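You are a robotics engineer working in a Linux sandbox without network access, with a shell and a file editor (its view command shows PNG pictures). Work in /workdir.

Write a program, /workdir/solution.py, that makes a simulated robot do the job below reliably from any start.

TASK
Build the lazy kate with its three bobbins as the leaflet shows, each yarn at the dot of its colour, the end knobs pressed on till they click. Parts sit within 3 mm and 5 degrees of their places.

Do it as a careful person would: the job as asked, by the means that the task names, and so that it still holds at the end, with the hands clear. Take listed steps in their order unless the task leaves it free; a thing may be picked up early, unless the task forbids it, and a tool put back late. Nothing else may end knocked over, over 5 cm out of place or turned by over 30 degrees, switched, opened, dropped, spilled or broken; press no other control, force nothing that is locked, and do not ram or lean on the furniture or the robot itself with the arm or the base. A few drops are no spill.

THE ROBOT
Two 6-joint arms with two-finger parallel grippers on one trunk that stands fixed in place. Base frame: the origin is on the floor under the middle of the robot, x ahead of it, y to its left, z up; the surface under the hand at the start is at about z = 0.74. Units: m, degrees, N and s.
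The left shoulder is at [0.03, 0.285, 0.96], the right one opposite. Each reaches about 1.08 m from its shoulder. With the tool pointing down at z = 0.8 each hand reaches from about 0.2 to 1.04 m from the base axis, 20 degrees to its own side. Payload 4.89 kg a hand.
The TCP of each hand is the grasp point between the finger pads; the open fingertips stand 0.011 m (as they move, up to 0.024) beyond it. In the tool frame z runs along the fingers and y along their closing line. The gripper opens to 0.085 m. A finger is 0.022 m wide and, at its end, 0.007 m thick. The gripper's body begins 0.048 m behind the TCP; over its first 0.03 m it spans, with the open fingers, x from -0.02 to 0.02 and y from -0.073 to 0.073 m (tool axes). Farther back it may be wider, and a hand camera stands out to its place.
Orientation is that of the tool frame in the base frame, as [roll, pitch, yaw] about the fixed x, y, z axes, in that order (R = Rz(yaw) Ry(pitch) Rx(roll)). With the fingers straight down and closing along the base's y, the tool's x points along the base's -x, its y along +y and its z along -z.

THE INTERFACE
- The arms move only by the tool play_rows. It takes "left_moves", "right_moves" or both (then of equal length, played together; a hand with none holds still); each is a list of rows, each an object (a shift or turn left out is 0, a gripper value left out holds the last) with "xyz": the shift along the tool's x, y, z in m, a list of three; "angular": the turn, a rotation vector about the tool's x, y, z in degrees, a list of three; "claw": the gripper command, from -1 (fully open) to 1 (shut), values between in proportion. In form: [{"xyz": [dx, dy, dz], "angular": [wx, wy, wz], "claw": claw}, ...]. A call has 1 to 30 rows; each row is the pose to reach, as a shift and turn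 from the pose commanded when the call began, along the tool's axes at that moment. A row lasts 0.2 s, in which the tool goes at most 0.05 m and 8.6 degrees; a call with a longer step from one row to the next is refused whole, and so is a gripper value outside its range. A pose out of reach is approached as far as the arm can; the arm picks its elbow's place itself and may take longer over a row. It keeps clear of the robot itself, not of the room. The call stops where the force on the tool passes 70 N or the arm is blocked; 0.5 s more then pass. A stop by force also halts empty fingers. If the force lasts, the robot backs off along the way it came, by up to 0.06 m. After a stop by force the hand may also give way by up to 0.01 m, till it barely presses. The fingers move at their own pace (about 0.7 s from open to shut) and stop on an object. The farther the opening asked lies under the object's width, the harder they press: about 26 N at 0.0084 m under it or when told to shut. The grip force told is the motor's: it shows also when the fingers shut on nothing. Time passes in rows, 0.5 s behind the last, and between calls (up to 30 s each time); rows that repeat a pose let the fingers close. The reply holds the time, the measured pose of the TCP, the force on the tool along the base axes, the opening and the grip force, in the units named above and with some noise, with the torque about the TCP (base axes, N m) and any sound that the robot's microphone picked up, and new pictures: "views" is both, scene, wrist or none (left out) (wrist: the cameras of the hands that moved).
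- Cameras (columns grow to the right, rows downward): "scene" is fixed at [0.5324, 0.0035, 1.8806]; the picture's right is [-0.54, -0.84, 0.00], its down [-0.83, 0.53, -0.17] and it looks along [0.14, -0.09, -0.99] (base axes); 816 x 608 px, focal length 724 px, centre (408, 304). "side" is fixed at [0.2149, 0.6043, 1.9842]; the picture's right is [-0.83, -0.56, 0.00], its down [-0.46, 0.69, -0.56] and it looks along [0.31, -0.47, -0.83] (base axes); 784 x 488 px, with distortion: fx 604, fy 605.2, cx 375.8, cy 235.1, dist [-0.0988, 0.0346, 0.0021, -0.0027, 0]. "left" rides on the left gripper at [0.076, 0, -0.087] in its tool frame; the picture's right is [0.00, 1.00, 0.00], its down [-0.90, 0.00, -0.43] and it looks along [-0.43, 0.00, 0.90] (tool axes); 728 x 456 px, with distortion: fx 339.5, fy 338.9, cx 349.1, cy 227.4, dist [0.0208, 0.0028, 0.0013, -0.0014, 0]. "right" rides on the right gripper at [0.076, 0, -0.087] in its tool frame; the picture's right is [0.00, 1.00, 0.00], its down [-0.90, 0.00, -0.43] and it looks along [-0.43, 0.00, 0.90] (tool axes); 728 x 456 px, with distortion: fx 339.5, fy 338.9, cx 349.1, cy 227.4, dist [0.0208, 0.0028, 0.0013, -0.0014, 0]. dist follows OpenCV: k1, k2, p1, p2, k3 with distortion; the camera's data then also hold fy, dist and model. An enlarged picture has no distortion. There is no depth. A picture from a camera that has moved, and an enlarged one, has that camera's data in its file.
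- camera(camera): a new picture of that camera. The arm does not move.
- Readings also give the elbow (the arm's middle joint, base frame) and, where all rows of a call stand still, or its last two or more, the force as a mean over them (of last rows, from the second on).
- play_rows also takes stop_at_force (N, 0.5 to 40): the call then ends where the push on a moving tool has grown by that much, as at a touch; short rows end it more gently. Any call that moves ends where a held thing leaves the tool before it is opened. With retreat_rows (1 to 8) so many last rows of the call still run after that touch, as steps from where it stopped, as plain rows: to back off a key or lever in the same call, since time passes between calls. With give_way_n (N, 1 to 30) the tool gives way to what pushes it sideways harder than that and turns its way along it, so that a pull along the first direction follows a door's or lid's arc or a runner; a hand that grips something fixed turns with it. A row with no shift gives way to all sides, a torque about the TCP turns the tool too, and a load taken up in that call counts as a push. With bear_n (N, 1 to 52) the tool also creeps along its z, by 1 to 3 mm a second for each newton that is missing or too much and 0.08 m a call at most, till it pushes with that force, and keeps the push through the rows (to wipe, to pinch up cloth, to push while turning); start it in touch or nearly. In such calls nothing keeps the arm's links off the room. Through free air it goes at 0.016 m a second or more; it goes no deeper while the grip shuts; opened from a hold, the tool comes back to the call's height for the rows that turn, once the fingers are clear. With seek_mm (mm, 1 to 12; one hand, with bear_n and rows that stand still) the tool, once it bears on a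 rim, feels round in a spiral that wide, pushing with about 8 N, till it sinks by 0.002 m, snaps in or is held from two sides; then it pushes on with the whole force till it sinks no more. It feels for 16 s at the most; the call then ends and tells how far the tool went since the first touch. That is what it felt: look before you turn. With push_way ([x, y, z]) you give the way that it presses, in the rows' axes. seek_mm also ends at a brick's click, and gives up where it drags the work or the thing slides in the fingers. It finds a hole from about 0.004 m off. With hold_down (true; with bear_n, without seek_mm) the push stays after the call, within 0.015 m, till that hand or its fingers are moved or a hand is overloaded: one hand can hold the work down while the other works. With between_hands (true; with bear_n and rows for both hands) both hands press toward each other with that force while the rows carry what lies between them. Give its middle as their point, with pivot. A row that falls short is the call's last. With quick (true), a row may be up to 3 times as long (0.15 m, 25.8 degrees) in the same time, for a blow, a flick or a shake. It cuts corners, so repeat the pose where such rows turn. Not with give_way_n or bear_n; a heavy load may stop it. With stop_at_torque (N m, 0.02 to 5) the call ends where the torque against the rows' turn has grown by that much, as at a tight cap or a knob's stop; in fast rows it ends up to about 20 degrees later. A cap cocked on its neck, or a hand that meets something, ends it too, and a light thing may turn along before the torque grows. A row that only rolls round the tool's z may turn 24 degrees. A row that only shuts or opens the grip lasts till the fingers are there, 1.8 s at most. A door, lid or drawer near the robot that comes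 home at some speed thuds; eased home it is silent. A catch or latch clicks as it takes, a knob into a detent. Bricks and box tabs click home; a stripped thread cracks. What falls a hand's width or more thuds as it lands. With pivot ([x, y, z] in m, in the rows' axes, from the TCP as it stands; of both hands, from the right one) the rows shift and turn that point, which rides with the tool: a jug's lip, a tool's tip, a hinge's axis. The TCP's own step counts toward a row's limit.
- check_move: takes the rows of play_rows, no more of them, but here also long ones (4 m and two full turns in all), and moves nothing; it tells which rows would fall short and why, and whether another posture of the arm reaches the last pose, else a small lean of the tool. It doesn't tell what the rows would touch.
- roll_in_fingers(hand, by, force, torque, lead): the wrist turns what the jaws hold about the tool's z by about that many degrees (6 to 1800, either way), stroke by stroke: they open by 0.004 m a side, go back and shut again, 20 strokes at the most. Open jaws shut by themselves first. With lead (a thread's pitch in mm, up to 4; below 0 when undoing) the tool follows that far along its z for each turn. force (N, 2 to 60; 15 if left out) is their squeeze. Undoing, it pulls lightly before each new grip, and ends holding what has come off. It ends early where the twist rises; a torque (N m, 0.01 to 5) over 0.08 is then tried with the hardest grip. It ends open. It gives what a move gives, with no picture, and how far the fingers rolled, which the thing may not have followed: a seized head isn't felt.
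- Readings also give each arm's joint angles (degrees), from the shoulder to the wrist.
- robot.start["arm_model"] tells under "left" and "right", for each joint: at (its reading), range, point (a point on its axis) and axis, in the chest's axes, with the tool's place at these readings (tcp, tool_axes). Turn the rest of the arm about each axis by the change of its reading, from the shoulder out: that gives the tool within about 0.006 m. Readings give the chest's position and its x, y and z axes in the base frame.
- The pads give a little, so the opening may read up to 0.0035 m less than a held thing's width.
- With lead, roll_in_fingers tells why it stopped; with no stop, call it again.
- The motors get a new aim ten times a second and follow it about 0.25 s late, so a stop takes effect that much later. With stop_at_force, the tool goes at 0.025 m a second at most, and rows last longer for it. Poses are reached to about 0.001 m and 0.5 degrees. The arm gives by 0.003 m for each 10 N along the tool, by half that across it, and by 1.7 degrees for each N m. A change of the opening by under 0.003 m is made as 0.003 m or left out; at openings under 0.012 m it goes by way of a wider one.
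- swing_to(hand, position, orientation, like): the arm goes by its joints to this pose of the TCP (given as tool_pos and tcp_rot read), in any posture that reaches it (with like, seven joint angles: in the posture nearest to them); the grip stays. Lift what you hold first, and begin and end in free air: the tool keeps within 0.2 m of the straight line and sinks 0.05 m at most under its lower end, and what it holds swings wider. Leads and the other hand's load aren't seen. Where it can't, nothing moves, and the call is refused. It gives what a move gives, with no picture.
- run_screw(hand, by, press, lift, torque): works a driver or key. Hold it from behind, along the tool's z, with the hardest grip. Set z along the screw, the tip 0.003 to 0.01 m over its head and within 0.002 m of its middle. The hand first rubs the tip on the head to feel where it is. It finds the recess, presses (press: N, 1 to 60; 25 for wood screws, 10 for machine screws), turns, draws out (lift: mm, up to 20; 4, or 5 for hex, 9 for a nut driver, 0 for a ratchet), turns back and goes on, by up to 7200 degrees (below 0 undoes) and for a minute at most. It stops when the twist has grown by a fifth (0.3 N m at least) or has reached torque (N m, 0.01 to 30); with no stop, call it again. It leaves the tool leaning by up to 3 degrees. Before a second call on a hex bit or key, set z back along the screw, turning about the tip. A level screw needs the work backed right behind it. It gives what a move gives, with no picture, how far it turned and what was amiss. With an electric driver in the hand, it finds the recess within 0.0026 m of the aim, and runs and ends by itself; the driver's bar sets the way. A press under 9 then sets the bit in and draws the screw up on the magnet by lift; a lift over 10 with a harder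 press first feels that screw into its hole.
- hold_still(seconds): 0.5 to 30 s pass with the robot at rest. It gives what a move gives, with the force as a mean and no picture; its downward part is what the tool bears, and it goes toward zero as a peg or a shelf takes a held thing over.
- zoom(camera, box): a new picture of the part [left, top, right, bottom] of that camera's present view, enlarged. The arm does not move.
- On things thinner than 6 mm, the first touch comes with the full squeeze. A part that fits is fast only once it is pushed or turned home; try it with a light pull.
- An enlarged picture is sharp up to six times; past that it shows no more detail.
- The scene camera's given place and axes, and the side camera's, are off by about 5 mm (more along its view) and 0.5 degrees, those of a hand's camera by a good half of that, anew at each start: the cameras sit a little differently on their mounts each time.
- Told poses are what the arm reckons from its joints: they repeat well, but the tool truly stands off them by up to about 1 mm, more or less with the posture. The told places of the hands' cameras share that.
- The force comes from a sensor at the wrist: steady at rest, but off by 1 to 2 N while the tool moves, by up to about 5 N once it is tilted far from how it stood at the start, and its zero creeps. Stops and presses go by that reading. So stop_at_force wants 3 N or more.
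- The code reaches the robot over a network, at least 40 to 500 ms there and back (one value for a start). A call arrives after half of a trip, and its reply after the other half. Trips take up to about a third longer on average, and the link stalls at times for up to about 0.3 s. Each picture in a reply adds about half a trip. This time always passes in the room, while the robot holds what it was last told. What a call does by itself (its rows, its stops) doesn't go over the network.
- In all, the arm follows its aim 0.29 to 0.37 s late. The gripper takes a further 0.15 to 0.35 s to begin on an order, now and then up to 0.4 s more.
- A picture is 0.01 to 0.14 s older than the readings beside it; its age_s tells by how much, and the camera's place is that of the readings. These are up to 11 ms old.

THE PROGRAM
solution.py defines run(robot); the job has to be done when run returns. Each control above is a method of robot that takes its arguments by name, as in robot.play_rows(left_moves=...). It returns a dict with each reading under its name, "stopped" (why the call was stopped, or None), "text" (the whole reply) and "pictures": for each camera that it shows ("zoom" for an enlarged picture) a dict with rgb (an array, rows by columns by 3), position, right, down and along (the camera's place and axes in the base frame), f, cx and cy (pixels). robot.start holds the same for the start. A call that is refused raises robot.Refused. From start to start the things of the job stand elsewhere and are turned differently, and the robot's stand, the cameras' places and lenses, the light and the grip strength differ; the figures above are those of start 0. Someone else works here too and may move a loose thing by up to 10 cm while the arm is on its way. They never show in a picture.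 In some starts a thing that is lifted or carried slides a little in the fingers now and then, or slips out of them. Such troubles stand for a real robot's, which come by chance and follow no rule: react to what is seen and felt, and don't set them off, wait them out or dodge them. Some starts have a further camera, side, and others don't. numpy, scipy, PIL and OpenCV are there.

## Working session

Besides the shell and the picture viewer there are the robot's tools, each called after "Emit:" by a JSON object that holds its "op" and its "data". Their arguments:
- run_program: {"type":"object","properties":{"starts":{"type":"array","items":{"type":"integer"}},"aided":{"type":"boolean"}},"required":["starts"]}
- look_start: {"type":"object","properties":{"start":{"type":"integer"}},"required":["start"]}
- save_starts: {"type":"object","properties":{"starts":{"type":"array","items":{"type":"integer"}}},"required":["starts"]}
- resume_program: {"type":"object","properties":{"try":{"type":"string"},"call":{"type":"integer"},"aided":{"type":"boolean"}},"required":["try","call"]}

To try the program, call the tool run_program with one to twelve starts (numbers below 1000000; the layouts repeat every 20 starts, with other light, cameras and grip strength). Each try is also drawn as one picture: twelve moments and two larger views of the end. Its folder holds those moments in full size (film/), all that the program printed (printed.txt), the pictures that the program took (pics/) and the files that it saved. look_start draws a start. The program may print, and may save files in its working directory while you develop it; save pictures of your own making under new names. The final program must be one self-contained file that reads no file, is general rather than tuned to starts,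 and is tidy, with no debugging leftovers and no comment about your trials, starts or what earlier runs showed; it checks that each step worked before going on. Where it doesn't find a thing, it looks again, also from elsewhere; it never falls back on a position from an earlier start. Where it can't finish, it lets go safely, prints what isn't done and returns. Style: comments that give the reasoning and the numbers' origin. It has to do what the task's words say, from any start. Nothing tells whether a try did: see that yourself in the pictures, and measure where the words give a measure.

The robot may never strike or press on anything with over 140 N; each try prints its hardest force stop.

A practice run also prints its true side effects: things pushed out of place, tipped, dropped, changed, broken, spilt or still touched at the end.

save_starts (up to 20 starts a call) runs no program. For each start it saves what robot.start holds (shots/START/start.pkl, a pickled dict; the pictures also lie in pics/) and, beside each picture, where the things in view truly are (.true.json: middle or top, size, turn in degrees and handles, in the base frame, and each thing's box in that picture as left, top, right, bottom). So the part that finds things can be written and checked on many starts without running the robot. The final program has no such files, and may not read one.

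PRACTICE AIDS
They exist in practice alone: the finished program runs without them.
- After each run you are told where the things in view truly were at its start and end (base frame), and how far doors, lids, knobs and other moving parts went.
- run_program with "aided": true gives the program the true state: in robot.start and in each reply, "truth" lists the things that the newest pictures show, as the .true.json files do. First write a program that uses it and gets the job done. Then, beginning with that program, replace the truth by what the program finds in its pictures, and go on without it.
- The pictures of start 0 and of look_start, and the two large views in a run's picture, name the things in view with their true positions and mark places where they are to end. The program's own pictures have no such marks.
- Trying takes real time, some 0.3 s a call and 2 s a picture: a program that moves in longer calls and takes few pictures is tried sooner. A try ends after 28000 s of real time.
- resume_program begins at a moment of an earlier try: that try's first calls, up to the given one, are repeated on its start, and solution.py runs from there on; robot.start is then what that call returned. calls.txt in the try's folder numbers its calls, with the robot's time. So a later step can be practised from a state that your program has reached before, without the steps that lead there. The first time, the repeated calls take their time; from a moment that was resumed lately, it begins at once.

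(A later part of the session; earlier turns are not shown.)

Emit:
{"op": "run_program", "data": {"starts": [200,201,202,203,204,205,206,207,208,209,218,219]}}

```text
start 200: the program did not end by itself; ended at 50 s after 26 calls; force stops 0; side effects: none; picture: runs/030_start200/film.png
truly, at the start (base frame, m): lazy kate base middle [0.648, -0.033, 0.756], turned -127.0 degrees; steel rod middle [0.648, 0.243, 0.822], turned -98.0 degrees; brake washer middle [0.67, 0.291, 0.772], turned -98.0 degrees; grooved whorl middle [0.618, -0.289, 0.759], turned -87.0 degrees; wound core middle [0.796, -0.367, 0.787], turned -87.0 degrees; bobbin flange middle [0.693, -0.262, 0.757], turned -12.0 degrees; steel rod middle [0.703, 0.235, 0.822], turned -98.0 degrees; brake washer middle [0.739, 0.282, 0.772], turned -98.0 degrees; grooved whorl middle [0.622, -0.376, 0.759], turned -87.0 degrees; wound core middle [0.864, -0.439, 0.775], turned 108.0 degrees; bobbin flange middle [0.712, -0.358, 0.757], turned 138.0 degrees; steel rod middle [0.757, 0.228, 0.822], turned -98.0 degrees; brake washer middle [0.809, 0.272, 0.772], turned -98.0 degrees; grooved whorl middle [0.627, -0.463, 0.759], turned -87.0 degrees; wound core middle [0.769, -0.256, 0.787], turned -138.0 degrees; bobbin flange middle [0.702, -0.474, 0.757], turned -77.0 degrees
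truly, at the end (base frame, m): lazy kate base middle [0.648, -0.033, 0.756], turned -127.0 degrees; steel rod middle [0.648, 0.243, 0.822], turned -98.0 degrees; brake washer middle [0.67, 0.291, 0.772], turned -98.0 degrees; grooved whorl middle [0.618, -0.289, 0.759], turned -87.0 degrees; wound core middle [0.796, -0.367, 0.787], turned -87.0 degrees; bobbin flange middle [0.693, -0.262, 0.757], turned -12.0 degrees; steel rod middle [0.703, 0.235, 0.822], turned -98.0 degrees; brake washer middle [0.739, 0.282, 0.772], turned -98.0 degrees; grooved whorl middle [0.622, -0.376, 0.759], turned -87.0 degrees; wound core middle [0.864, -0.439, 0.775], turned 108.0 degrees; bobbin flange middle [0.712, -0.358, 0.757], turned 138.0 degrees; steel rod middle [0.757, 0.228, 0.822], turned -98.0 degrees; brake washer middle [0.809, 0.272, 0.772], turned -98.0 degrees; grooved whorl middle [0.627, -0.463, 0.759], turned -87.0 degrees; wound core middle [0.769, -0.256, 0.787], turned -138.0 degrees; bobbin flange middle [0.702, -0.474, 0.757], turned -77.0 degrees

start 201: the program did not end by itself; ended at 55 s after 26 calls; force stops 0; side effects: none; picture: runs/030_start201/film.png
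truly, at the start (base frame, m): lazy kate base middle [0.636, 0.096, 0.756], turned -157.0 degrees; steel rod middle [0.588, 0.288, 0.822], turned -74.0 degrees; brake washer middle [0.589, 0.341, 0.772], turned -74.0 degrees; grooved whorl middle [0.573, -0.178, 0.759], turned -90.0 degrees; wound core middle [0.742, -0.245, 0.787], turned 14.0 degrees; bobbin flange middle [0.656, -0.148, 0.757], turned -81.0 degrees; steel rod middle [0.641, 0.303, 0.822], turned -74.0 degrees; brake washer middle [0.656, 0.36, 0.772], turned -74.0 degrees; grooved whorl middle [0.573, -0.265, 0.759], turned -90.0 degrees; wound core middle [0.847, -0.325, 0.761], turned 94.0 degrees; bobbin flange middle [0.66, -0.265, 0.757], turned -90.0 degrees; steel rod middle [0.694, 0.318, 0.822], turned -74.0 degrees; brake washer middle [0.724, 0.379, 0.772], turned -74.0 degrees; grooved whorl middle [0.551, -0.341, 0.759], turned -18.0 degrees; wound core middle [0.747, -0.178, 0.787], turned -90.0 degrees; bobbin flange middle [0.66, -0.352, 0.757], turned -90.0 degrees
truly, at the end (base frame, m): lazy kate base middle [0.636, 0.096, 0.756], turned -157.0 degrees; steel rod middle [0.588, 0.288, 0.822], turned -74.0 degrees; brake washer middle [0.589, 0.341, 0.772], turned -74.0 degrees; grooved whorl middle [0.573, -0.178, 0.759], turned -90.0 degrees; wound core middle [0.742, -0.245, 0.787], turned 14.0 degrees; bobbin flange middle [0.656, -0.148, 0.757], turned -81.0 degrees; steel rod middle [0.641, 0.303, 0.822], turned -74.0 degrees; brake washer middle [0.656, 0.36, 0.772], turned -74.0 degrees; grooved whorl middle [0.573, -0.265, 0.759], turned -90.0 degrees; wound core middle [0.847, -0.325, 0.761], turned 94.0 degrees; bobbin flange middle [0.66, -0.265, 0.757],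 turned -90.0 degrees; steel rod middle [0.694, 0.318, 0.822], turned -74.0 degrees; brake washer middle [0.724, 0.379, 0.772], turned -74.0 degrees; grooved whorl middle [0.551, -0.341, 0.759], turned -18.0 degrees; wound core middle [0.747, -0.178, 0.787], turned -90.0 degrees; bobbin flange middle [0.66, -0.352, 0.757], turned -90.0 degrees

start 202: the program ran to its end; ended at 768 s after 380 calls; force stops 0; side effects: none; picture: runs/030_start202/film.png
truly, at the start (base frame, m): lazy kate base middle [0.662, -0.046, 0.756], turned 170.0 degrees; steel rod middle [0.62, 0.207, 0.822], turned -92.0 degrees; brake washer middle [0.636, 0.257, 0.772], turned -92.0 degrees; grooved whorl middle [0.618, -0.282, 0.759], turned -87.0 degrees; wound core middle [0.791, -0.336, 0.787], turned 74.0 degrees; bobbin flange middle [0.723, -0.248, 0.757], turned -75.0 degrees; steel rod middle [0.675, 0.205, 0.822], turned -92.0 degrees; brake washer middle [0.706, 0.255, 0.772], turned -92.0 degrees; grooved whorl middle [0.623, -0.369, 0.759], turned -87.0 degrees; wound core middle [0.827, -0.474, 0.787], turned -133.0 degrees; bobbin flange middle [0.709, -0.365, 0.757], turned -87.0 degrees; steel rod middle [0.73, 0.204, 0.822], turned -92.0 degrees; brake washer middle [0.776, 0.253, 0.772], turned -92.0 degrees; grooved whorl middle [0.594, -0.461, 0.759], turned 125.0 degrees; wound core middle [0.792, -0.274, 0.787], turned -87.0 degrees; bobbin flange middle [0.719, -0.476, 0.757], turned 153.0 degrees
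truly, at the end (base frame, m): lazy kate base middle [0.662, -0.046, 0.756], turned 170.0 degrees; steel rod middle [0.661, -0.052, 0.827], turned -91.0 degrees; brake washer middle [0.755, -0.069, 0.777], turned -29.0 degrees; grooved whorl middle [0.567, -0.036, 0.789], turned -85.0 degrees; wound core middle [0.754, -0.069, 0.831], turned 114.0 degrees; bobbin flange middle [0.754, -0.069, 0.871], turned -75.0 degrees; steel rod middle [0.567, -0.036, 0.827], turned -92.0 degrees; brake washer middle [0.567, -0.036, 0.777], turned -91.0 degrees; grooved whorl middle [0.755, -0.069, 0.789], turned -86.0 degrees; wound core middle [0.661, -0.052, 0.831], turned -132.0 degrees; bobbin flange middle [0.661, -0.053, 0.871], turned -87.0 degrees; steel rod middle [0.754, -0.069, 0.827], turned -92.0 degrees; brake washer middle [0.661, -0.052, 0.777], turned -91.0 degrees; grooved whorl middle [0.661, -0.052, 0.789], turned 135.0 degrees; wound core middle [0.567, -0.036, 0.831], turned -87.0 degrees; bobbin flange middle [0.567, -0.036, 0.871], turned 154.0 degrees
Setback: the washer is not where it was
The lazy kate is built.

start 203: the program did not end by itself; ended at 62 s after 26 calls; force stops 0; side effects: none; picture: runs/030_start203/film.png
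truly, at the start (base frame, m): lazy kate base middle [0.645, 0.006, 0.756], turned -143.0 degrees; steel rod middle [0.563, 0.208, 0.822], turned -89.0 degrees; brake washer middle [0.577, 0.26, 0.772], turned -89.0 degrees; grooved whorl middle [0.577, -0.198, 0.759], turned -138.0 degrees; wound core middle [0.74, -0.302, 0.787], turned -147.0 degrees; bobbin flange middle [0.66, -0.228, 0.757], turned -90.0 degrees; steel rod middle [0.618, 0.209, 0.822], turned -89.0 degrees; brake washer middle [0.647, 0.261, 0.772], turned -89.0 degrees; grooved whorl middle [0.573, -0.315, 0.759], turned -90.0 degrees; wound core middle [0.842, -0.367, 0.775], turned 3.0 degrees; bobbin flange middle [0.66, -0.315, 0.757], turned -90.0 degrees; steel rod middle [0.673, 0.21, 0.822], turned -89.0 degrees; brake washer middle [0.717, 0.262, 0.772], turned -89.0 degrees; grooved whorl middle [0.551, -0.431, 0.759], turned -33.0 degrees; wound core middle [0.748, -0.198, 0.787], turned 52.0 degrees; bobbin flange middle [0.66, -0.402, 0.757], turned -90.0 degrees
truly, at the end (base frame, m): lazy kate base middle [0.645, 0.006, 0.756], turned -143.0 degrees; steel rod middle [0.563, 0.208, 0.822], turned -89.0 degrees; brake washer middle [0.577, 0.26, 0.772], turned -89.0 degrees; grooved whorl middle [0.577, -0.198, 0.759], turned -138.0 degrees; wound core middle [0.74, -0.302, 0.787], turned -147.0 degrees; bobbin flange middle [0.66, -0.228, 0.757], turned -90.0 degrees; steel rod middle [0.618, 0.209, 0.822], turned -89.0 degrees; brake washer middle [0.647, 0.261, 0.772], turned -89.0 degrees; grooved whorl middle [0.573, -0.315, 0.759], turned -90.0 degrees; wound core middle [0.842, -0.367, 0.775], turned 3.0 degrees; bobbin flange middle [0.66, -0.315, 0.757], turned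 -90.0 degrees; steel rod middle [0.673, 0.21, 0.822], turned -89.0 degrees; brake washer middle [0.717, 0.262, 0.772], turned -89.0 degrees; grooved whorl middle [0.551, -0.431, 0.759], turned -33.0 degrees; wound core middle [0.748, -0.198, 0.787], turned 52.0 degrees; bobbin flange middle [0.66, -0.402, 0.757], turned -90.0 degrees

start 204: the program ran to its end; ended at 842 s after 372 calls; force stops 0; side effects: none; picture: runs/030_start204/film.png
truly, at the start (base frame, m): lazy kate base middle [0.645, 0.035, 0.756], turned 25.0 degrees; steel rod middle [0.588, 0.259, 0.822], turned -74.0 degrees; brake washer middle [0.588, 0.312, 0.772], turned -74.0 degrees; grooved whorl middle [0.573, -0.178, 0.759], turned -90.0 degrees; wound core middle [0.747, -0.265, 0.787], turned -90.0 degrees; bobbin flange middle [0.672, -0.164, 0.757], turned 60.0 degrees; steel rod middle [0.64, 0.274, 0.822], turned -74.0 degrees; brake washer middle [0.655, 0.331, 0.772], turned -74.0 degrees; grooved whorl middle [0.573, -0.265, 0.759], turned -90.0 degrees; wound core middle [0.783, -0.389, 0.787], turned 173.0 degrees; bobbin flange middle [0.66, -0.265, 0.757], turned -90.0 degrees; steel rod middle [0.693, 0.289, 0.822], turned -74.0 degrees; brake washer middle [0.723, 0.351, 0.772], turned -74.0 degrees; grooved whorl middle [0.584, -0.361, 0.759], turned 16.0 degrees; wound core middle [0.747, -0.178, 0.787], turned -90.0 degrees; bobbin flange middle [0.673, -0.375, 0.757], turned 12.0 degrees
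truly, at the end (base frame, m): lazy kate base middle [0.645, 0.035, 0.756], turned 25.0 degrees; steel rod middle [0.642, 0.04, 0.827], turned -76.0 degrees; brake washer middle [0.556, 0.001, 0.777], turned -52.0 degrees; grooved whorl middle [0.643, 0.04, 0.789], turned -77.0 degrees; wound core middle [0.556, 0.001, 0.831], turned -90.0 degrees; bobbin flange middle [0.556, 0.001, 0.871], turned 60.0 degrees; steel rod middle [0.556, 0.001, 0.827], turned -74.0 degrees; brake washer middle [0.729, 0.08, 0.777], turned -75.0 degrees; grooved whorl middle [0.556, 0.001, 0.789], turned -72.0 degrees; wound core middle [0.642, 0.041, 0.831], turned 173.0 degrees; bobbin flange middle [0.729, 0.08, 0.871], turned -89.0 degrees; steel rod middle [0.729, 0.08, 0.827], turned -74.0 degrees; brake washer middle [0.642, 0.041, 0.777], turned -65.0 degrees; grooved whorl middle [0.729, 0.08, 0.789], turned 0.0 degrees; wound core middle [0.729, 0.08, 0.831], turned -149.0 degrees; bobbin flange middle [0.643, 0.04, 0.871], turned 13.0 degrees
Setback: the whorl is not where it was
The lazy kate is built.

start 205: the program ran to its end; ended at 736 s after 382 calls; force stops 0; side effects: none; picture: runs/030_start205/film.png
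truly, at the start (base frame, m): lazy kate base middle [0.66, 0.03, 0.756], turned -39.0 degrees; steel rod middle [0.625, 0.254, 0.822], turned -85.0 degrees; brake washer middle [0.635, 0.306, 0.772], turned -85.0 degrees; grooved whorl middle [0.616, -0.19, 0.759], turned -88.0 degrees; wound core middle [0.803, -0.33, 0.787], turned -53.0 degrees; bobbin flange middle [0.72, -0.174, 0.757], turned -3.0 degrees; steel rod middle [0.679, 0.259, 0.822], turned -85.0 degrees; brake washer middle [0.704, 0.313, 0.772], turned -85.0 degrees; grooved whorl middle [0.62, -0.277, 0.759], turned -88.0 degrees; wound core middle [0.891, -0.323, 0.775], turned 74.0 degrees; bobbin flange middle [0.707, -0.25, 0.757], turned -83.0 degrees; steel rod middle [0.734, 0.264, 0.822], turned -85.0 degrees; brake washer middle [0.774, 0.319, 0.772], turned -85.0 degrees; grooved whorl middle [0.624, -0.383, 0.759], turned 121.0 degrees; wound core middle [0.79, -0.183, 0.787], turned -88.0 degrees; bobbin flange middle [0.71, -0.36, 0.757], turned -88.0 degrees
truly, at the end (base frame, m): lazy kate base middle [0.66, 0.03, 0.756], turned -39.0 degrees; steel rod middle [0.59, 0.095, 0.827], turned -84.0 degrees; brake washer middle [0.737, -0.025, 0.777], turned -80.0 degrees; grooved whorl middle [0.59, 0.095, 0.789], turned -86.0 degrees; wound core middle [0.59, 0.094, 0.831], turned -53.0 degrees; bobbin flange middle [0.59, 0.094, 0.871], turned -33.0 degrees; steel rod middle [0.737, -0.025, 0.827], turned -84.0 degrees; brake washer middle [0.664, 0.035, 0.777], turned -84.0 degrees; grooved whorl middle [0.664, 0.035, 0.789], turned -86.0 degrees; wound core middle [0.664, 0.035, 0.831], turned 74.0 degrees; bobbin flange middle [0.664, 0.035, 0.871], turned -83.0 degrees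; steel rod middle [0.664, 0.035, 0.827], turned -84.0 degrees; brake washer middle [0.59, 0.095, 0.777], turned -80.0 degrees; grooved whorl middle [0.737, -0.025, 0.789], turned 122.0 degrees; wound core middle [0.737, -0.025, 0.831], turned -88.0 degrees; bobbin flange middle [0.737, -0.025, 0.871], turned -88.0 degrees
Setback: the fingers did not close on the yellow core
The lazy kate is built.

start 206: the program ran to its end; ended at 766 s after 392 calls; force stops 0; side effects: none; picture: runs/030_start206/film.png
truly, at the start (base frame, m): lazy kate base middle [0.742, -0.005, 0.756], turned -10.0 degrees; steel rod middle [0.668, 0.228, 0.822], turned -75.0 degrees; brake washer middle [0.669, 0.281, 0.772], turned -75.0 degrees; grooved whorl middle [0.674, -0.202, 0.759], turned -93.0 degrees; wound core middle [0.879, -0.351, 0.787], turned -76.0 degrees; bobbin flange middle [0.761, -0.221, 0.757], turned -93.0 degrees; steel rod middle [0.721, 0.242, 0.822], turned -75.0 degrees; brake washer middle [0.737, 0.299, 0.772], turned -75.0 degrees; grooved whorl middle [0.669, -0.289, 0.759], turned -93.0 degrees; wound core middle [0.94, -0.416, 0.76], turned 91.0 degrees; bobbin flange middle [0.756, -0.293, 0.757], turned -93.0 degrees; steel rod middle [0.774, 0.256, 0.822], turned -75.0 degrees; brake washer middle [0.805, 0.316, 0.772], turned -75.0 degrees; grooved whorl middle [0.632, -0.378, 0.759], turned -24.0 degrees; wound core middle [0.847, -0.211, 0.787], turned -93.0 degrees; bobbin flange middle [0.795, -0.417, 0.757], turned -26.0 degrees
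truly, at the end (base frame, m): lazy kate base middle [0.742, -0.005, 0.756], turned -10.0 degrees; steel rod middle [0.65, 0.017, 0.827], turned -77.0 degrees; brake washer middle [0.743, 0.0, 0.777], turned -64.0 degrees; grooved whorl middle [0.837, -0.016, 0.789], turned -96.0 degrees; wound core middle [0.65, 0.017, 0.831], turned -76.0 degrees; bobbin flange middle [0.837, -0.016, 0.871], turned -102.0 degrees; steel rod middle [0.743, 0.0, 0.827], turned -76.0 degrees; brake washer middle [0.65, 0.017, 0.777], turned -57.0 degrees; grooved whorl middle [0.65, 0.017, 0.789], turned -104.0 degrees; wound core middle [0.743, 0.0, 0.831], turned 105.0 degrees; bobbin flange middle [0.65, 0.017, 0.871], turned -135.0 degrees; steel rod middle [0.837, -0.016, 0.827], turned -75.0 degrees; brake washer middle [0.837, -0.016, 0.777], turned -64.0 degrees; grooved whorl middle [0.743, 0.001, 0.789], turned -19.0 degrees; wound core middle [0.837, -0.016, 0.831], turned -93.0 degrees; bobbin flange middle [0.743, 0.0, 0.871], turned -22.0 degrees
The lazy kate is built.

start 207: the program ran to its end; ended at 807 s after 392 calls; force stops 0; side effects: none; picture: runs/030_start207/film.png
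truly, at the start (base frame, m): lazy kate base middle [0.628, -0.019, 0.756], turned 5.0 degrees; steel rod middle [0.525, 0.217, 0.822], turned -97.0 degrees; brake washer middle [0.546, 0.266, 0.772], turned -97.0 degrees; grooved whorl middle [0.578, -0.192, 0.759], turned -16.0 degrees; wound core middle [0.747, -0.315, 0.787], turned -90.0 degrees; bobbin flange middle [0.66, -0.228, 0.757], turned -90.0 degrees; steel rod middle [0.579, 0.21, 0.822], turned -97.0 degrees; brake washer middle [0.615, 0.257, 0.772], turned -97.0 degrees; grooved whorl middle [0.57, -0.281, 0.759], turned -27.0 degrees; wound core middle [0.821, -0.399, 0.775], turned 17.0 degrees; bobbin flange middle [0.672, -0.328, 0.757], turned -134.0 degrees; steel rod middle [0.634, 0.203, 0.822], turned -97.0 degrees; brake washer middle [0.685, 0.248, 0.772], turned -97.0 degrees; grooved whorl middle [0.535, -0.396, 0.759], turned -119.0 degrees; wound core middle [0.728, -0.232, 0.787], turned -5.0 degrees; bobbin flange middle [0.664, -0.434, 0.757], turned 47.0 degrees
truly, at the end (base frame, m): lazy kate base middle [0.628, -0.019, 0.756], turned 5.0 degrees; steel rod middle [0.722, -0.005, 0.827], turned -96.0 degrees; brake washer middle [0.628, -0.013, 0.777], turned -104.0 degrees; grooved whorl middle [0.722, -0.005, 0.789], turned -14.0 degrees; wound core middle [0.533, -0.021, 0.831], turned -113.0 degrees; bobbin flange middle [0.533, -0.021, 0.871], turned -91.0 degrees; steel rod middle [0.533, -0.021, 0.827], turned -97.0 degrees; brake washer middle [0.722, -0.005, 0.777], turned -104.0 degrees; grooved whorl middle [0.628, -0.013, 0.789], turned -25.0 degrees; wound core middle [0.628, -0.013, 0.831], turned 17.0 degrees; bobbin flange middle [0.628, -0.013, 0.871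], turned -134.0 degrees; steel rod middle [0.627, -0.013, 0.827], turned -96.0 degrees; brake washer middle [0.533, -0.021, 0.777], turned -104.0 degrees; grooved whorl middle [0.533, -0.021, 0.789], turned -119.0 degrees; wound core middle [0.722, -0.005, 0.831], turned -5.0 degrees; bobbin flange middle [0.722, -0.005, 0.871], turned 45.0 degrees
Setback: the red core has left the fingers
Setback: the flange has left the fingers
The lazy kate is built.

start 208: the program did not end by itself; ended at 54 s after 26 calls; force stops 0; side effects: none; picture: runs/030_start208/film.png
truly, at the start (base frame, m): lazy kate base middle [0.74, -0.062, 0.756], turned 106.0 degrees; steel rod middle [0.705, 0.152, 0.822], turned -88.0 degrees; brake washer middle [0.718, 0.203, 0.772], turned -88.0 degrees; grooved whorl middle [0.673, -0.278, 0.759], turned -90.0 degrees; wound core middle [0.847, -0.365, 0.787], turned -90.0 degrees; bobbin flange middle [0.76, -0.278, 0.757], turned -90.0 degrees; steel rod middle [0.76, 0.154, 0.822], turned -88.0 degrees; brake washer middle [0.788, 0.206, 0.772], turned -88.0 degrees; grooved whorl middle [0.673, -0.365, 0.759], turned -90.0 degrees; wound core middle [0.95, -0.448, 0.761], turned -94.0 degrees; bobbin flange middle [0.76, -0.365, 0.757], turned -90.0 degrees; steel rod middle [0.815, 0.156, 0.822], turned -88.0 degrees; brake washer middle [0.858, 0.208, 0.772], turned -88.0 degrees; grooved whorl middle [0.673, -0.452, 0.759], turned -90.0 degrees; wound core middle [0.83, -0.271, 0.787], turned 50.0 degrees; bobbin flange middle [0.776, -0.48, 0.757], turned 63.0 degrees
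truly, at the end (base frame, m): lazy kate base middle [0.74, -0.062, 0.756], turned 106.0 degrees; steel rod middle [0.705, 0.152, 0.822], turned -88.0 degrees; brake washer middle [0.718, 0.203, 0.772], turned -88.0 degrees; grooved whorl middle [0.673, -0.278, 0.759], turned -90.0 degrees; wound core middle [0.847, -0.365, 0.787], turned -90.0 degrees; bobbin flange middle [0.76, -0.278, 0.757], turned -90.0 degrees; steel rod middle [0.76, 0.154, 0.822], turned -88.0 degrees; brake washer middle [0.788, 0.206, 0.772], turned -88.0 degrees; grooved whorl middle [0.673, -0.365, 0.759], turned -90.0 degrees; wound core middle [0.95, -0.448, 0.761], turned -94.0 degrees; bobbin flange middle [0.76, -0.365, 0.757], turned -90.0 degrees; steel rod middle [0.815, 0.156, 0.822], turned -88.0 degrees; brake washer middle [0.858, 0.208, 0.772], turned -88.0 degrees; grooved whorl middle [0.673, -0.452, 0.759], turned -90.0 degrees; wound core middle [0.83, -0.271, 0.787], turned 50.0 degrees; bobbin flange middle [0.776, -0.48, 0.757], turned 63.0 degrees

start 209: the program ran to its end; ended at 835 s after 387 calls; force stops 0; side effects: none; picture: runs/030_start209/film.png
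truly, at the start (base frame, m): lazy kate base middle [0.674, -0.031, 0.756], turned 156.0 degrees; steel rod middle [0.651, 0.197, 0.822], turned -81.0 degrees; brake washer middle [0.658, 0.25, 0.772], turned -81.0 degrees; grooved whorl middle [0.628, -0.277, 0.759], turned -91.0 degrees; wound core middle [0.785, -0.351, 0.787], turned 115.0 degrees; bobbin flange middle [0.715, -0.277, 0.757], turned -91.0 degrees; steel rod middle [0.705, 0.205, 0.822], turned -81.0 degrees; brake washer middle [0.727, 0.261, 0.772], turned -81.0 degrees; grooved whorl middle [0.627, -0.364, 0.759], turned -91.0 degrees; wound core middle [0.831, -0.479, 0.787], turned -35.0 degrees; bobbin flange middle [0.714, -0.364, 0.757], turned -91.0 degrees; steel rod middle [0.76, 0.214, 0.822], turned -81.0 degrees; brake washer middle [0.796, 0.271, 0.772], turned -81.0 degrees; grooved whorl middle [0.585, -0.474, 0.759], turned -178.0 degrees; wound core middle [0.765, -0.178, 0.761], turned 3.0 degrees; bobbin flange middle [0.714, -0.451, 0.757], turned -91.0 degrees
truly, at the end (base frame, m): lazy kate base middle [0.674, -0.031, 0.756], turned 156.0 degrees; steel rod middle [0.671, -0.036, 0.827], turned -80.0 degrees; brake washer middle [0.671, -0.036, 0.777], turned -66.0 degrees; grooved whorl middle [0.585, 0.003, 0.789], turned -92.0 degrees; wound core middle [0.758, -0.075, 0.831], turned 114.0 degrees; bobbin flange middle [0.758, -0.075, 0.871], turned -91.0 degrees; steel rod middle [0.585, 0.003, 0.827], turned -81.0 degrees; brake washer middle [0.585, 0.003, 0.777], turned -68.0 degrees; grooved whorl middle [0.758, -0.075, 0.789], turned -91.0 degrees; wound core middle [0.671, -0.036, 0.831], turned -35.0 degrees; bobbin flange middle [0.585, 0.003, 0.871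], turned -91.0 degrees; steel rod middle [0.758, -0.075, 0.827], turned -80.0 degrees; brake washer middle [0.758, -0.075, 0.777], turned -24.0 degrees; grooved whorl middle [0.671, -0.037, 0.789], turned -176.0 degrees; wound core middle [0.585, 0.003, 0.831], turned -68.0 degrees; bobbin flange middle [0.671, -0.036, 0.871], turned -90.0 degrees
The lazy kate is built.

start 218: the program ran to its end; ended at 862 s after 397 calls; force stops 0; side effects: none; picture: runs/030_start218/film.png
truly, at the start (base frame, m): lazy kate base middle [0.654, -0.068, 0.756], turned -174.0 degrees; steel rod middle [0.541, 0.307, 0.822], turned -116.0 degrees; brake washer middle [0.577, 0.346, 0.772], turned -116.0 degrees; grooved whorl middle [0.573, -0.226, 0.759], turned -90.0 degrees; wound core middle [0.747, -0.313, 0.787], turned -90.0 degrees; bobbin flange middle [0.66, -0.226, 0.757], turned -90.0 degrees; steel rod middle [0.59, 0.282, 0.822], turned -116.0 degrees; brake washer middle [0.639, 0.315, 0.772], turned -116.0 degrees; grooved whorl middle [0.573, -0.313, 0.759], turned -90.0 degrees; wound core middle [0.854, -0.377, 0.76], turned -86.0 degrees; bobbin flange middle [0.66, -0.313, 0.757], turned -90.0 degrees; steel rod middle [0.639, 0.258, 0.822], turned -116.0 degrees; brake washer middle [0.702, 0.284, 0.772], turned -116.0 degrees; grooved whorl middle [0.581, -0.423, 0.759], turned -176.0 degrees; wound core middle [0.747, -0.226, 0.787], turned -90.0 degrees; bobbin flange middle [0.661, -0.4, 0.757], turned -90.0 degrees
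truly, at the end (base frame, m): lazy kate base middle [0.654, -0.068, 0.756], turned -174.0 degrees; steel rod middle [0.655, -0.074, 0.827], turned -117.0 degrees; brake washer middle [0.655, -0.074, 0.777], turned -109.0 degrees; grooved whorl middle [0.655, -0.074, 0.789], turned -89.0 degrees; wound core middle [0.749, -0.065, 0.831], turned -90.0 degrees; bobbin flange middle [0.749, -0.065, 0.871], turned -90.0 degrees; steel rod middle [0.56, -0.083, 0.827], turned -117.0 degrees; brake washer middle [0.56, -0.084, 0.777], turned -108.0 degrees; grooved whorl middle [0.749, -0.065, 0.789], turned -90.0 degrees; wound core middle [0.655, -0.074, 0.831], turned -165.0 degrees; bobbin flange middle [0.655, -0.074, 0.871], turned -90.0 degrees; steel rod middle [0.749, -0.065, 0.827], turned -117.0 degrees; brake washer middle [0.749, -0.065, 0.777], turned -78.0 degrees; grooved whorl middle [0.56, -0.083, 0.789], turned -173.0 degrees; wound core middle [0.56, -0.083, 0.831], turned -90.0 degrees; bobbin flange middle [0.56, -0.083, 0.871], turned -90.0 degrees
The lazy kate is built.

start 219: the program ran to its end; ended at 684 s after 338 calls; force stops 0; side effects: none; picture: runs/030_start219/film.png
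truly, at the start (base frame, m): lazy kate base middle [0.657, -0.083, 0.756], turned -39.0 degrees; steel rod middle [0.601, 0.147, 0.822], turned -88.0 degrees; brake washer middle [0.614, 0.199, 0.772], turned -88.0 degrees; grooved whorl middle [0.573, -0.278, 0.759], turned -90.0 degrees; wound core middle [0.747, -0.365, 0.787], turned -90.0 degrees; bobbin flange middle [0.676, -0.285, 0.757], turned -163.0 degrees; steel rod middle [0.656, 0.149, 0.822], turned -88.0 degrees; brake washer middle [0.684, 0.202, 0.772], turned -88.0 degrees; grooved whorl middle [0.573, -0.365, 0.759], turned -90.0 degrees; wound core middle [0.781, -0.484, 0.787], turned 138.0 degrees; bobbin flange middle [0.66, -0.365, 0.757], turned -90.0 degrees; steel rod middle [0.711, 0.152, 0.822], turned -88.0 degrees; brake washer middle [0.754, 0.204, 0.772], turned -88.0 degrees; grooved whorl middle [0.523, -0.466, 0.757], turned 144.0 degrees; wound core middle [0.747, -0.278, 0.787], turned -90.0 degrees; bobbin flange middle [0.66, -0.452, 0.757], turned -90.0 degrees
truly, at the end (base frame, m): lazy kate base middle [0.657, -0.083, 0.756], turned -39.0 degrees; steel rod middle [0.587, -0.018, 0.827], turned -87.0 degrees; brake washer middle [0.614, 0.199, 0.772], turned -88.0 degrees; grooved whorl middle [0.573, -0.278, 0.759], turned -90.0 degrees; wound core middle [0.747, -0.365, 0.787], turned -90.0 degrees; bobbin flange middle [0.676, -0.285, 0.757], turned -163.0 degrees; steel rod middle [0.783, -0.321, 0.756], turned -91.0 degrees; brake washer middle [0.684, 0.202, 0.772], turned -88.0 degrees; grooved whorl middle [0.573, -0.365, 0.759], turned -90.0 degrees; wound core middle [0.781, -0.484, 0.787], turned 138.0 degrees; bobbin flange middle [0.66, -0.365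, 0.757], turned -90.0 degrees; steel rod middle [0.661, -0.078, 0.827], turned -82.0 degrees; brake washer middle [0.754, 0.204, 0.772], turned -88.0 degrees; grooved whorl middle [0.523, -0.466, 0.757], turned 144.0 degrees; wound core middle [0.747, -0.278, 0.787], turned -90.0 degrees; bobbin flange middle [0.66, -0.452, 0.757], turned -90.0 degrees
Setback: a part did not go in
Setback: a part did not go in
Setback: a part did not go in
Setback: a part did not go in
Setback: a part did not go in
Setback: a part did not go in
Giving up: 6 attempts failed
Not done: rod at the blue dot, washer at the red dot, washer at the yellow dot, washer at the blue dot, whorl at the red dot, whorl at the yellow dot, whorl at the blue dot, red core at the red dot, yellow core at the yellow dot, blue core at the blue dot, flange at the red dot, flange at the yellow dot, flange at the blue dot, bar at the yellow dot, knob at the red dot, knob at the yellow dot, knob at the blue dot, click at the red dot, click at the yellow dot, click at the blue dot
```

```bash
cd /workdir; for s in 200 201 203 208; do echo == $s; ls runs/030_start$s; tail -n 20 runs/030_start$s/printed.txt; tail -n 15 runs/030_start$s/log.txt; done
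```

```text
== 200
calls.txt
film
film.png
log.txt
pics
printed.txt
solution.py
   l 35.0 fly [ 0.6512 -0.0288  0.9513] e [ 0.8 -0.2  0.6] [0.  0.2 0. ] F [0.9, -1.0, 0.7] w 0.0853 {'opening': 0.085} 
    look calibrate call 18
    fit calibrate 0.62 [ 0.6538 -0.0356  0.7703] d [ 0.6 -1.3 -0.3] lean [ 0.2 -0.3] n1 0.1s
   l 38.4 fly [ 0.7154 -0.0177  0.9386] e [-0.2  0.6 -0.5] [ 0.1 -0.2  0.1] F [-0.1, 0.3, 1.4] w 0.0853 {'opening': 0.085} 
    look calibrate call 20
    fit calibrate 0.66 [ 0.6527 -0.0341  0.77  ] d [-0.6  0.2 -0.5] lean [ 0.1 -0.1] n1 0.1s
   l 41.9 fly [ 0.6512 -0.0398  0.9513] e [ 0.1 -0.1  0.3] [-0.2 -0.2  0.1] F [0.6, -0.3, 0.7] w 0.0853 {'opening': 0.085} 
    look calibrate call 22
    fit calibrate 0.67 [ 0.6518 -0.0345  0.7702] d [-1.4 -0.2 -0.4] lean [ 0.1 -0.2] n1 0.1s
   l 45.3 fly [ 0.567  -0.0343  0.9229] e [-0.1 -0.   0.3] [ 0.   0.4 -0. ] F [0.5, -0.2, 0.2] w 0.0853 {'opening': 0.085} 
    look calibrate call 24
    fit calibrate 0.68 [ 0.6534 -0.0344  0.7709] d [ 0.2 -0.1  0.3] lean [ 0.2 -0.1] n1 0.1s
    calibrate (array([-0.8541, -0.4682, -1.3307]), array([-0.0829, -0.0027, -0.2564]), array([ 0.6526, -0.0353,  0.7715]), -126.98988051394466)
   l 49.7 fly [0.33 0.55 1.12] e [-0.6 -0.3 -0.5] [ 0.1 -0.1 -0.2] F [-0.2, 0.0, 0.5] w 0.0853 {'opening': None} 
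    fit prepare 0.62 [ 0.6541 -0.0382  0.7701] d [ 1.5 -2.8 -1.4] lean [-0. -0.] n1 0.1s
== 201
calls.txt
film
film.png
log.txt
pics
printed.txt
solution.py
   l 40.4 fly [0.6343 0.0935 0.9511] e [-0.   0.3 -0.6] [ 0.2  0.2 -0.1] F [0.0, -0.3, 0.6] w 0.0852 {'opening': 0.085} 
    look calibrate call 18
    fit calibrate 0.66 [0.6364 0.0923 0.7714] d [0.  4.3 1.1] lean [ 0.2 -0.3] n1 0.1s
   l 43.8 fly [0.7266 0.088  0.9383] e [-0.  0. -0.] [-0.1  0.  -0.1] F [0.1, 0.2, 1.1] w 0.0852 {'opening': 0.085} 
    look calibrate call 20
    fit calibrate 0.67 [0.6363 0.0887 0.7718] d [0.  0.7 1.5] lean [0.2 0.1] n1 0.1s
   l 47.2 fly [0.6343 0.0825 0.9511] e [-0.4 -0.2 -0.3] [-0.  -0.3 -0.1] F [0.5, -0.1, 0.2] w 0.0852 {'opening': 0.085} 
    look calibrate call 22
    fit calibrate 0.64 [0.6402 0.0868 0.7713] d [ 3.9 -1.2  1. ] lean [-0.1  0.2] n1 0.1s
   l 50.6 fly [0.5501 0.088  0.9227] e [-0.6  0.   0. ] [ 0.1  0.2 -0.2] F [-0.3, -0.2, -0.5] w 0.0852 {'opening': 0.085} 
    look calibrate call 24
    fit calibrate 0.69 [0.6367 0.0882 0.7706] d [0.4 0.2 0.2] lean [0.4 0. ] n1 0.1s
    calibrate (array([0.3424, 1.5355, 0.4961]), array([-0.2727,  0.3951, -0.3302]), array([0.6393, 0.0904, 0.7718]), -156.42902506402825)
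   l 54.4 fly [0.33 0.55 1.12] e [-0.2 -0.5 -0.1] [-0.2 -0.2 -0.1] F [0.0, -0.2, 0.3] w 0.0852 {'opening': None} 
    fit prepare 0.68 [0.6436 0.0873 0.7713] d [ 4.3 -3.1 -0.6] lean [ 0.2 -0.1] n1 0.1s
== 203
calls.txt
film
film.png
log.txt
pics
printed.txt
solution.py
   l 39.7 fly [0.6472 0.0124 0.9478] e [ 1.1  0.4 -0.4] [0.1 0.  0.3] F [-0.1, 0.1, 0.0] w 0.0852 {'opening': 0.085} 
    look calibrate call 18
    fit calibrate 0.62 [0.6523 0.0008 0.7665] d [ 3.  -6.  -0.5] lean [-0.1 -0.2] n1 0.1s
   l 43.7 fly [0.7327 0.0106 0.935 ] e [-0.1  0.4 -0.1] [-0.1 -0.1  0. ] F [-0.3, -0.7, 0.7] w 0.0852 {'opening': 0.085} 
    look calibrate call 20
    fit calibrate 0.65 [0.648  0.0061 0.7659] d [-1.2 -0.7 -1.1] lean [ 0.  -0.2] n1 0.1s
   l 47.8 fly [0.6472 0.0014 0.9478] e [0.4 0.2 0.1] [-0.1  0.  -0.3] F [-0.1, 0.0, 0.2] w 0.0852 {'opening': 0.085} 
    look calibrate call 22
    fit calibrate 0.65 [0.644  0.0057 0.7662] d [-5.3 -1.2 -0.8] lean [ 0.2 -0.2] n1 0.0s
   l 51.7 fly [0.5631 0.0069 0.9193] e [-0.1  0.  -0.3] [ 0.1 -0.2 -0.1] F [0.0, 0.6, -1.0] w 0.0852 {'opening': 0.085} 
    look calibrate call 24
    fit calibrate 0.63 [0.6514 0.0065 0.7679] d [ 2.1 -0.4  0.9] lean [ 0.2 -0.2] n1 5.0s
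    calibrate (array([-1.7813, -1.1493, -5.8753]), array([-0.2055, -0.5905,  0.3772]), array([0.6472, 0.0018, 0.7717]), -143.79161246708054)
   l 61.6 fly [0.33 0.55 1.12] e [-0.3 -0.6 -0.1] [-0.1 -0.   0.1] F [-0.1, -0.5, -0.1] w 0.0852 {'opening': None} 
    fit prepare 0.64 [0.6451 0.0021 0.7675] d [-2.1  0.3 -4.2] lean [ 0.1 -0.1] n1 0.1s
== 208
calls.txt
film
film.png
log.txt
pics
printed.txt
solution.py
   l 39.1 fly [ 0.73   -0.0523  0.9551] e [-0.1 -0.4 -0. ] [-0.4  0.1 -0.1] F [0.0, -0.3, 0.6] w 0.0853 {'opening': 0.085} 
    look calibrate call 18
    fit calibrate 0.66 [ 0.7363 -0.0587  0.774 ] d [ 4.4 -0.9 -0.4] lean [ 0.1 -0.1] n1 0.1s
   l 42.8 fly [ 0.7224 -0.0014  0.9424] e [ 0.2  0.5 -0.3] [ 0.1 -0.1  0.1] F [0.3, 0.5, -0.9] w 0.0853 {'opening': 0.085} 
    look calibrate call 20
    fit calibrate 0.66 [ 0.7326 -0.0577  0.7746] d [0.6 0.1 0.2] lean [-0.  -0.1] n1 0.1s
   l 46.0 fly [ 0.73   -0.0633  0.9551] e [-0.2 -0.2 -0. ] [ 0.1 -0.1  0.1] F [0.1, -0.1, 0.0] w 0.0853 {'opening': 0.085} 
    look calibrate call 22
    fit calibrate 0.62 [ 0.7293 -0.0624  0.7746] d [-2.7 -4.6  0.3] lean [ 0.  -0.1] n1 0.1s
   l 49.4 fly [ 0.6458 -0.0578  0.9267] e [-0.  -0.   0.3] [-0.  -0.1 -0.1] F [0.2, -0.3, 1.6] w 0.0853 {'opening': 0.085} 
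    look calibrate call 24
    fit calibrate 0.67 [ 0.7314 -0.0579  0.7733] d [-0.6 -0.1 -1.1] lean [-0.2 -0.1] n1 0.1s
    calibrate (array([-2.5798,  2.0776,  2.2283]), array([ 0.2161, -0.2606,  0.1914]), array([ 0.7335, -0.0617,  0.7726]), 105.8810429496112)
   l 54.0 fly [0.33 0.55 1.12] e [ 0.5 -0.4  0.9] [-0.1  0.1  0.3] F [0.7, -0.4, 0.7] w 0.0853 {'opening': None} 
    fit prepare 0.66 [ 0.7312 -0.0592  0.7871] d [-2.3  2.5 14.5] lean [ 0.1 -0. ] n1 0.1s
```

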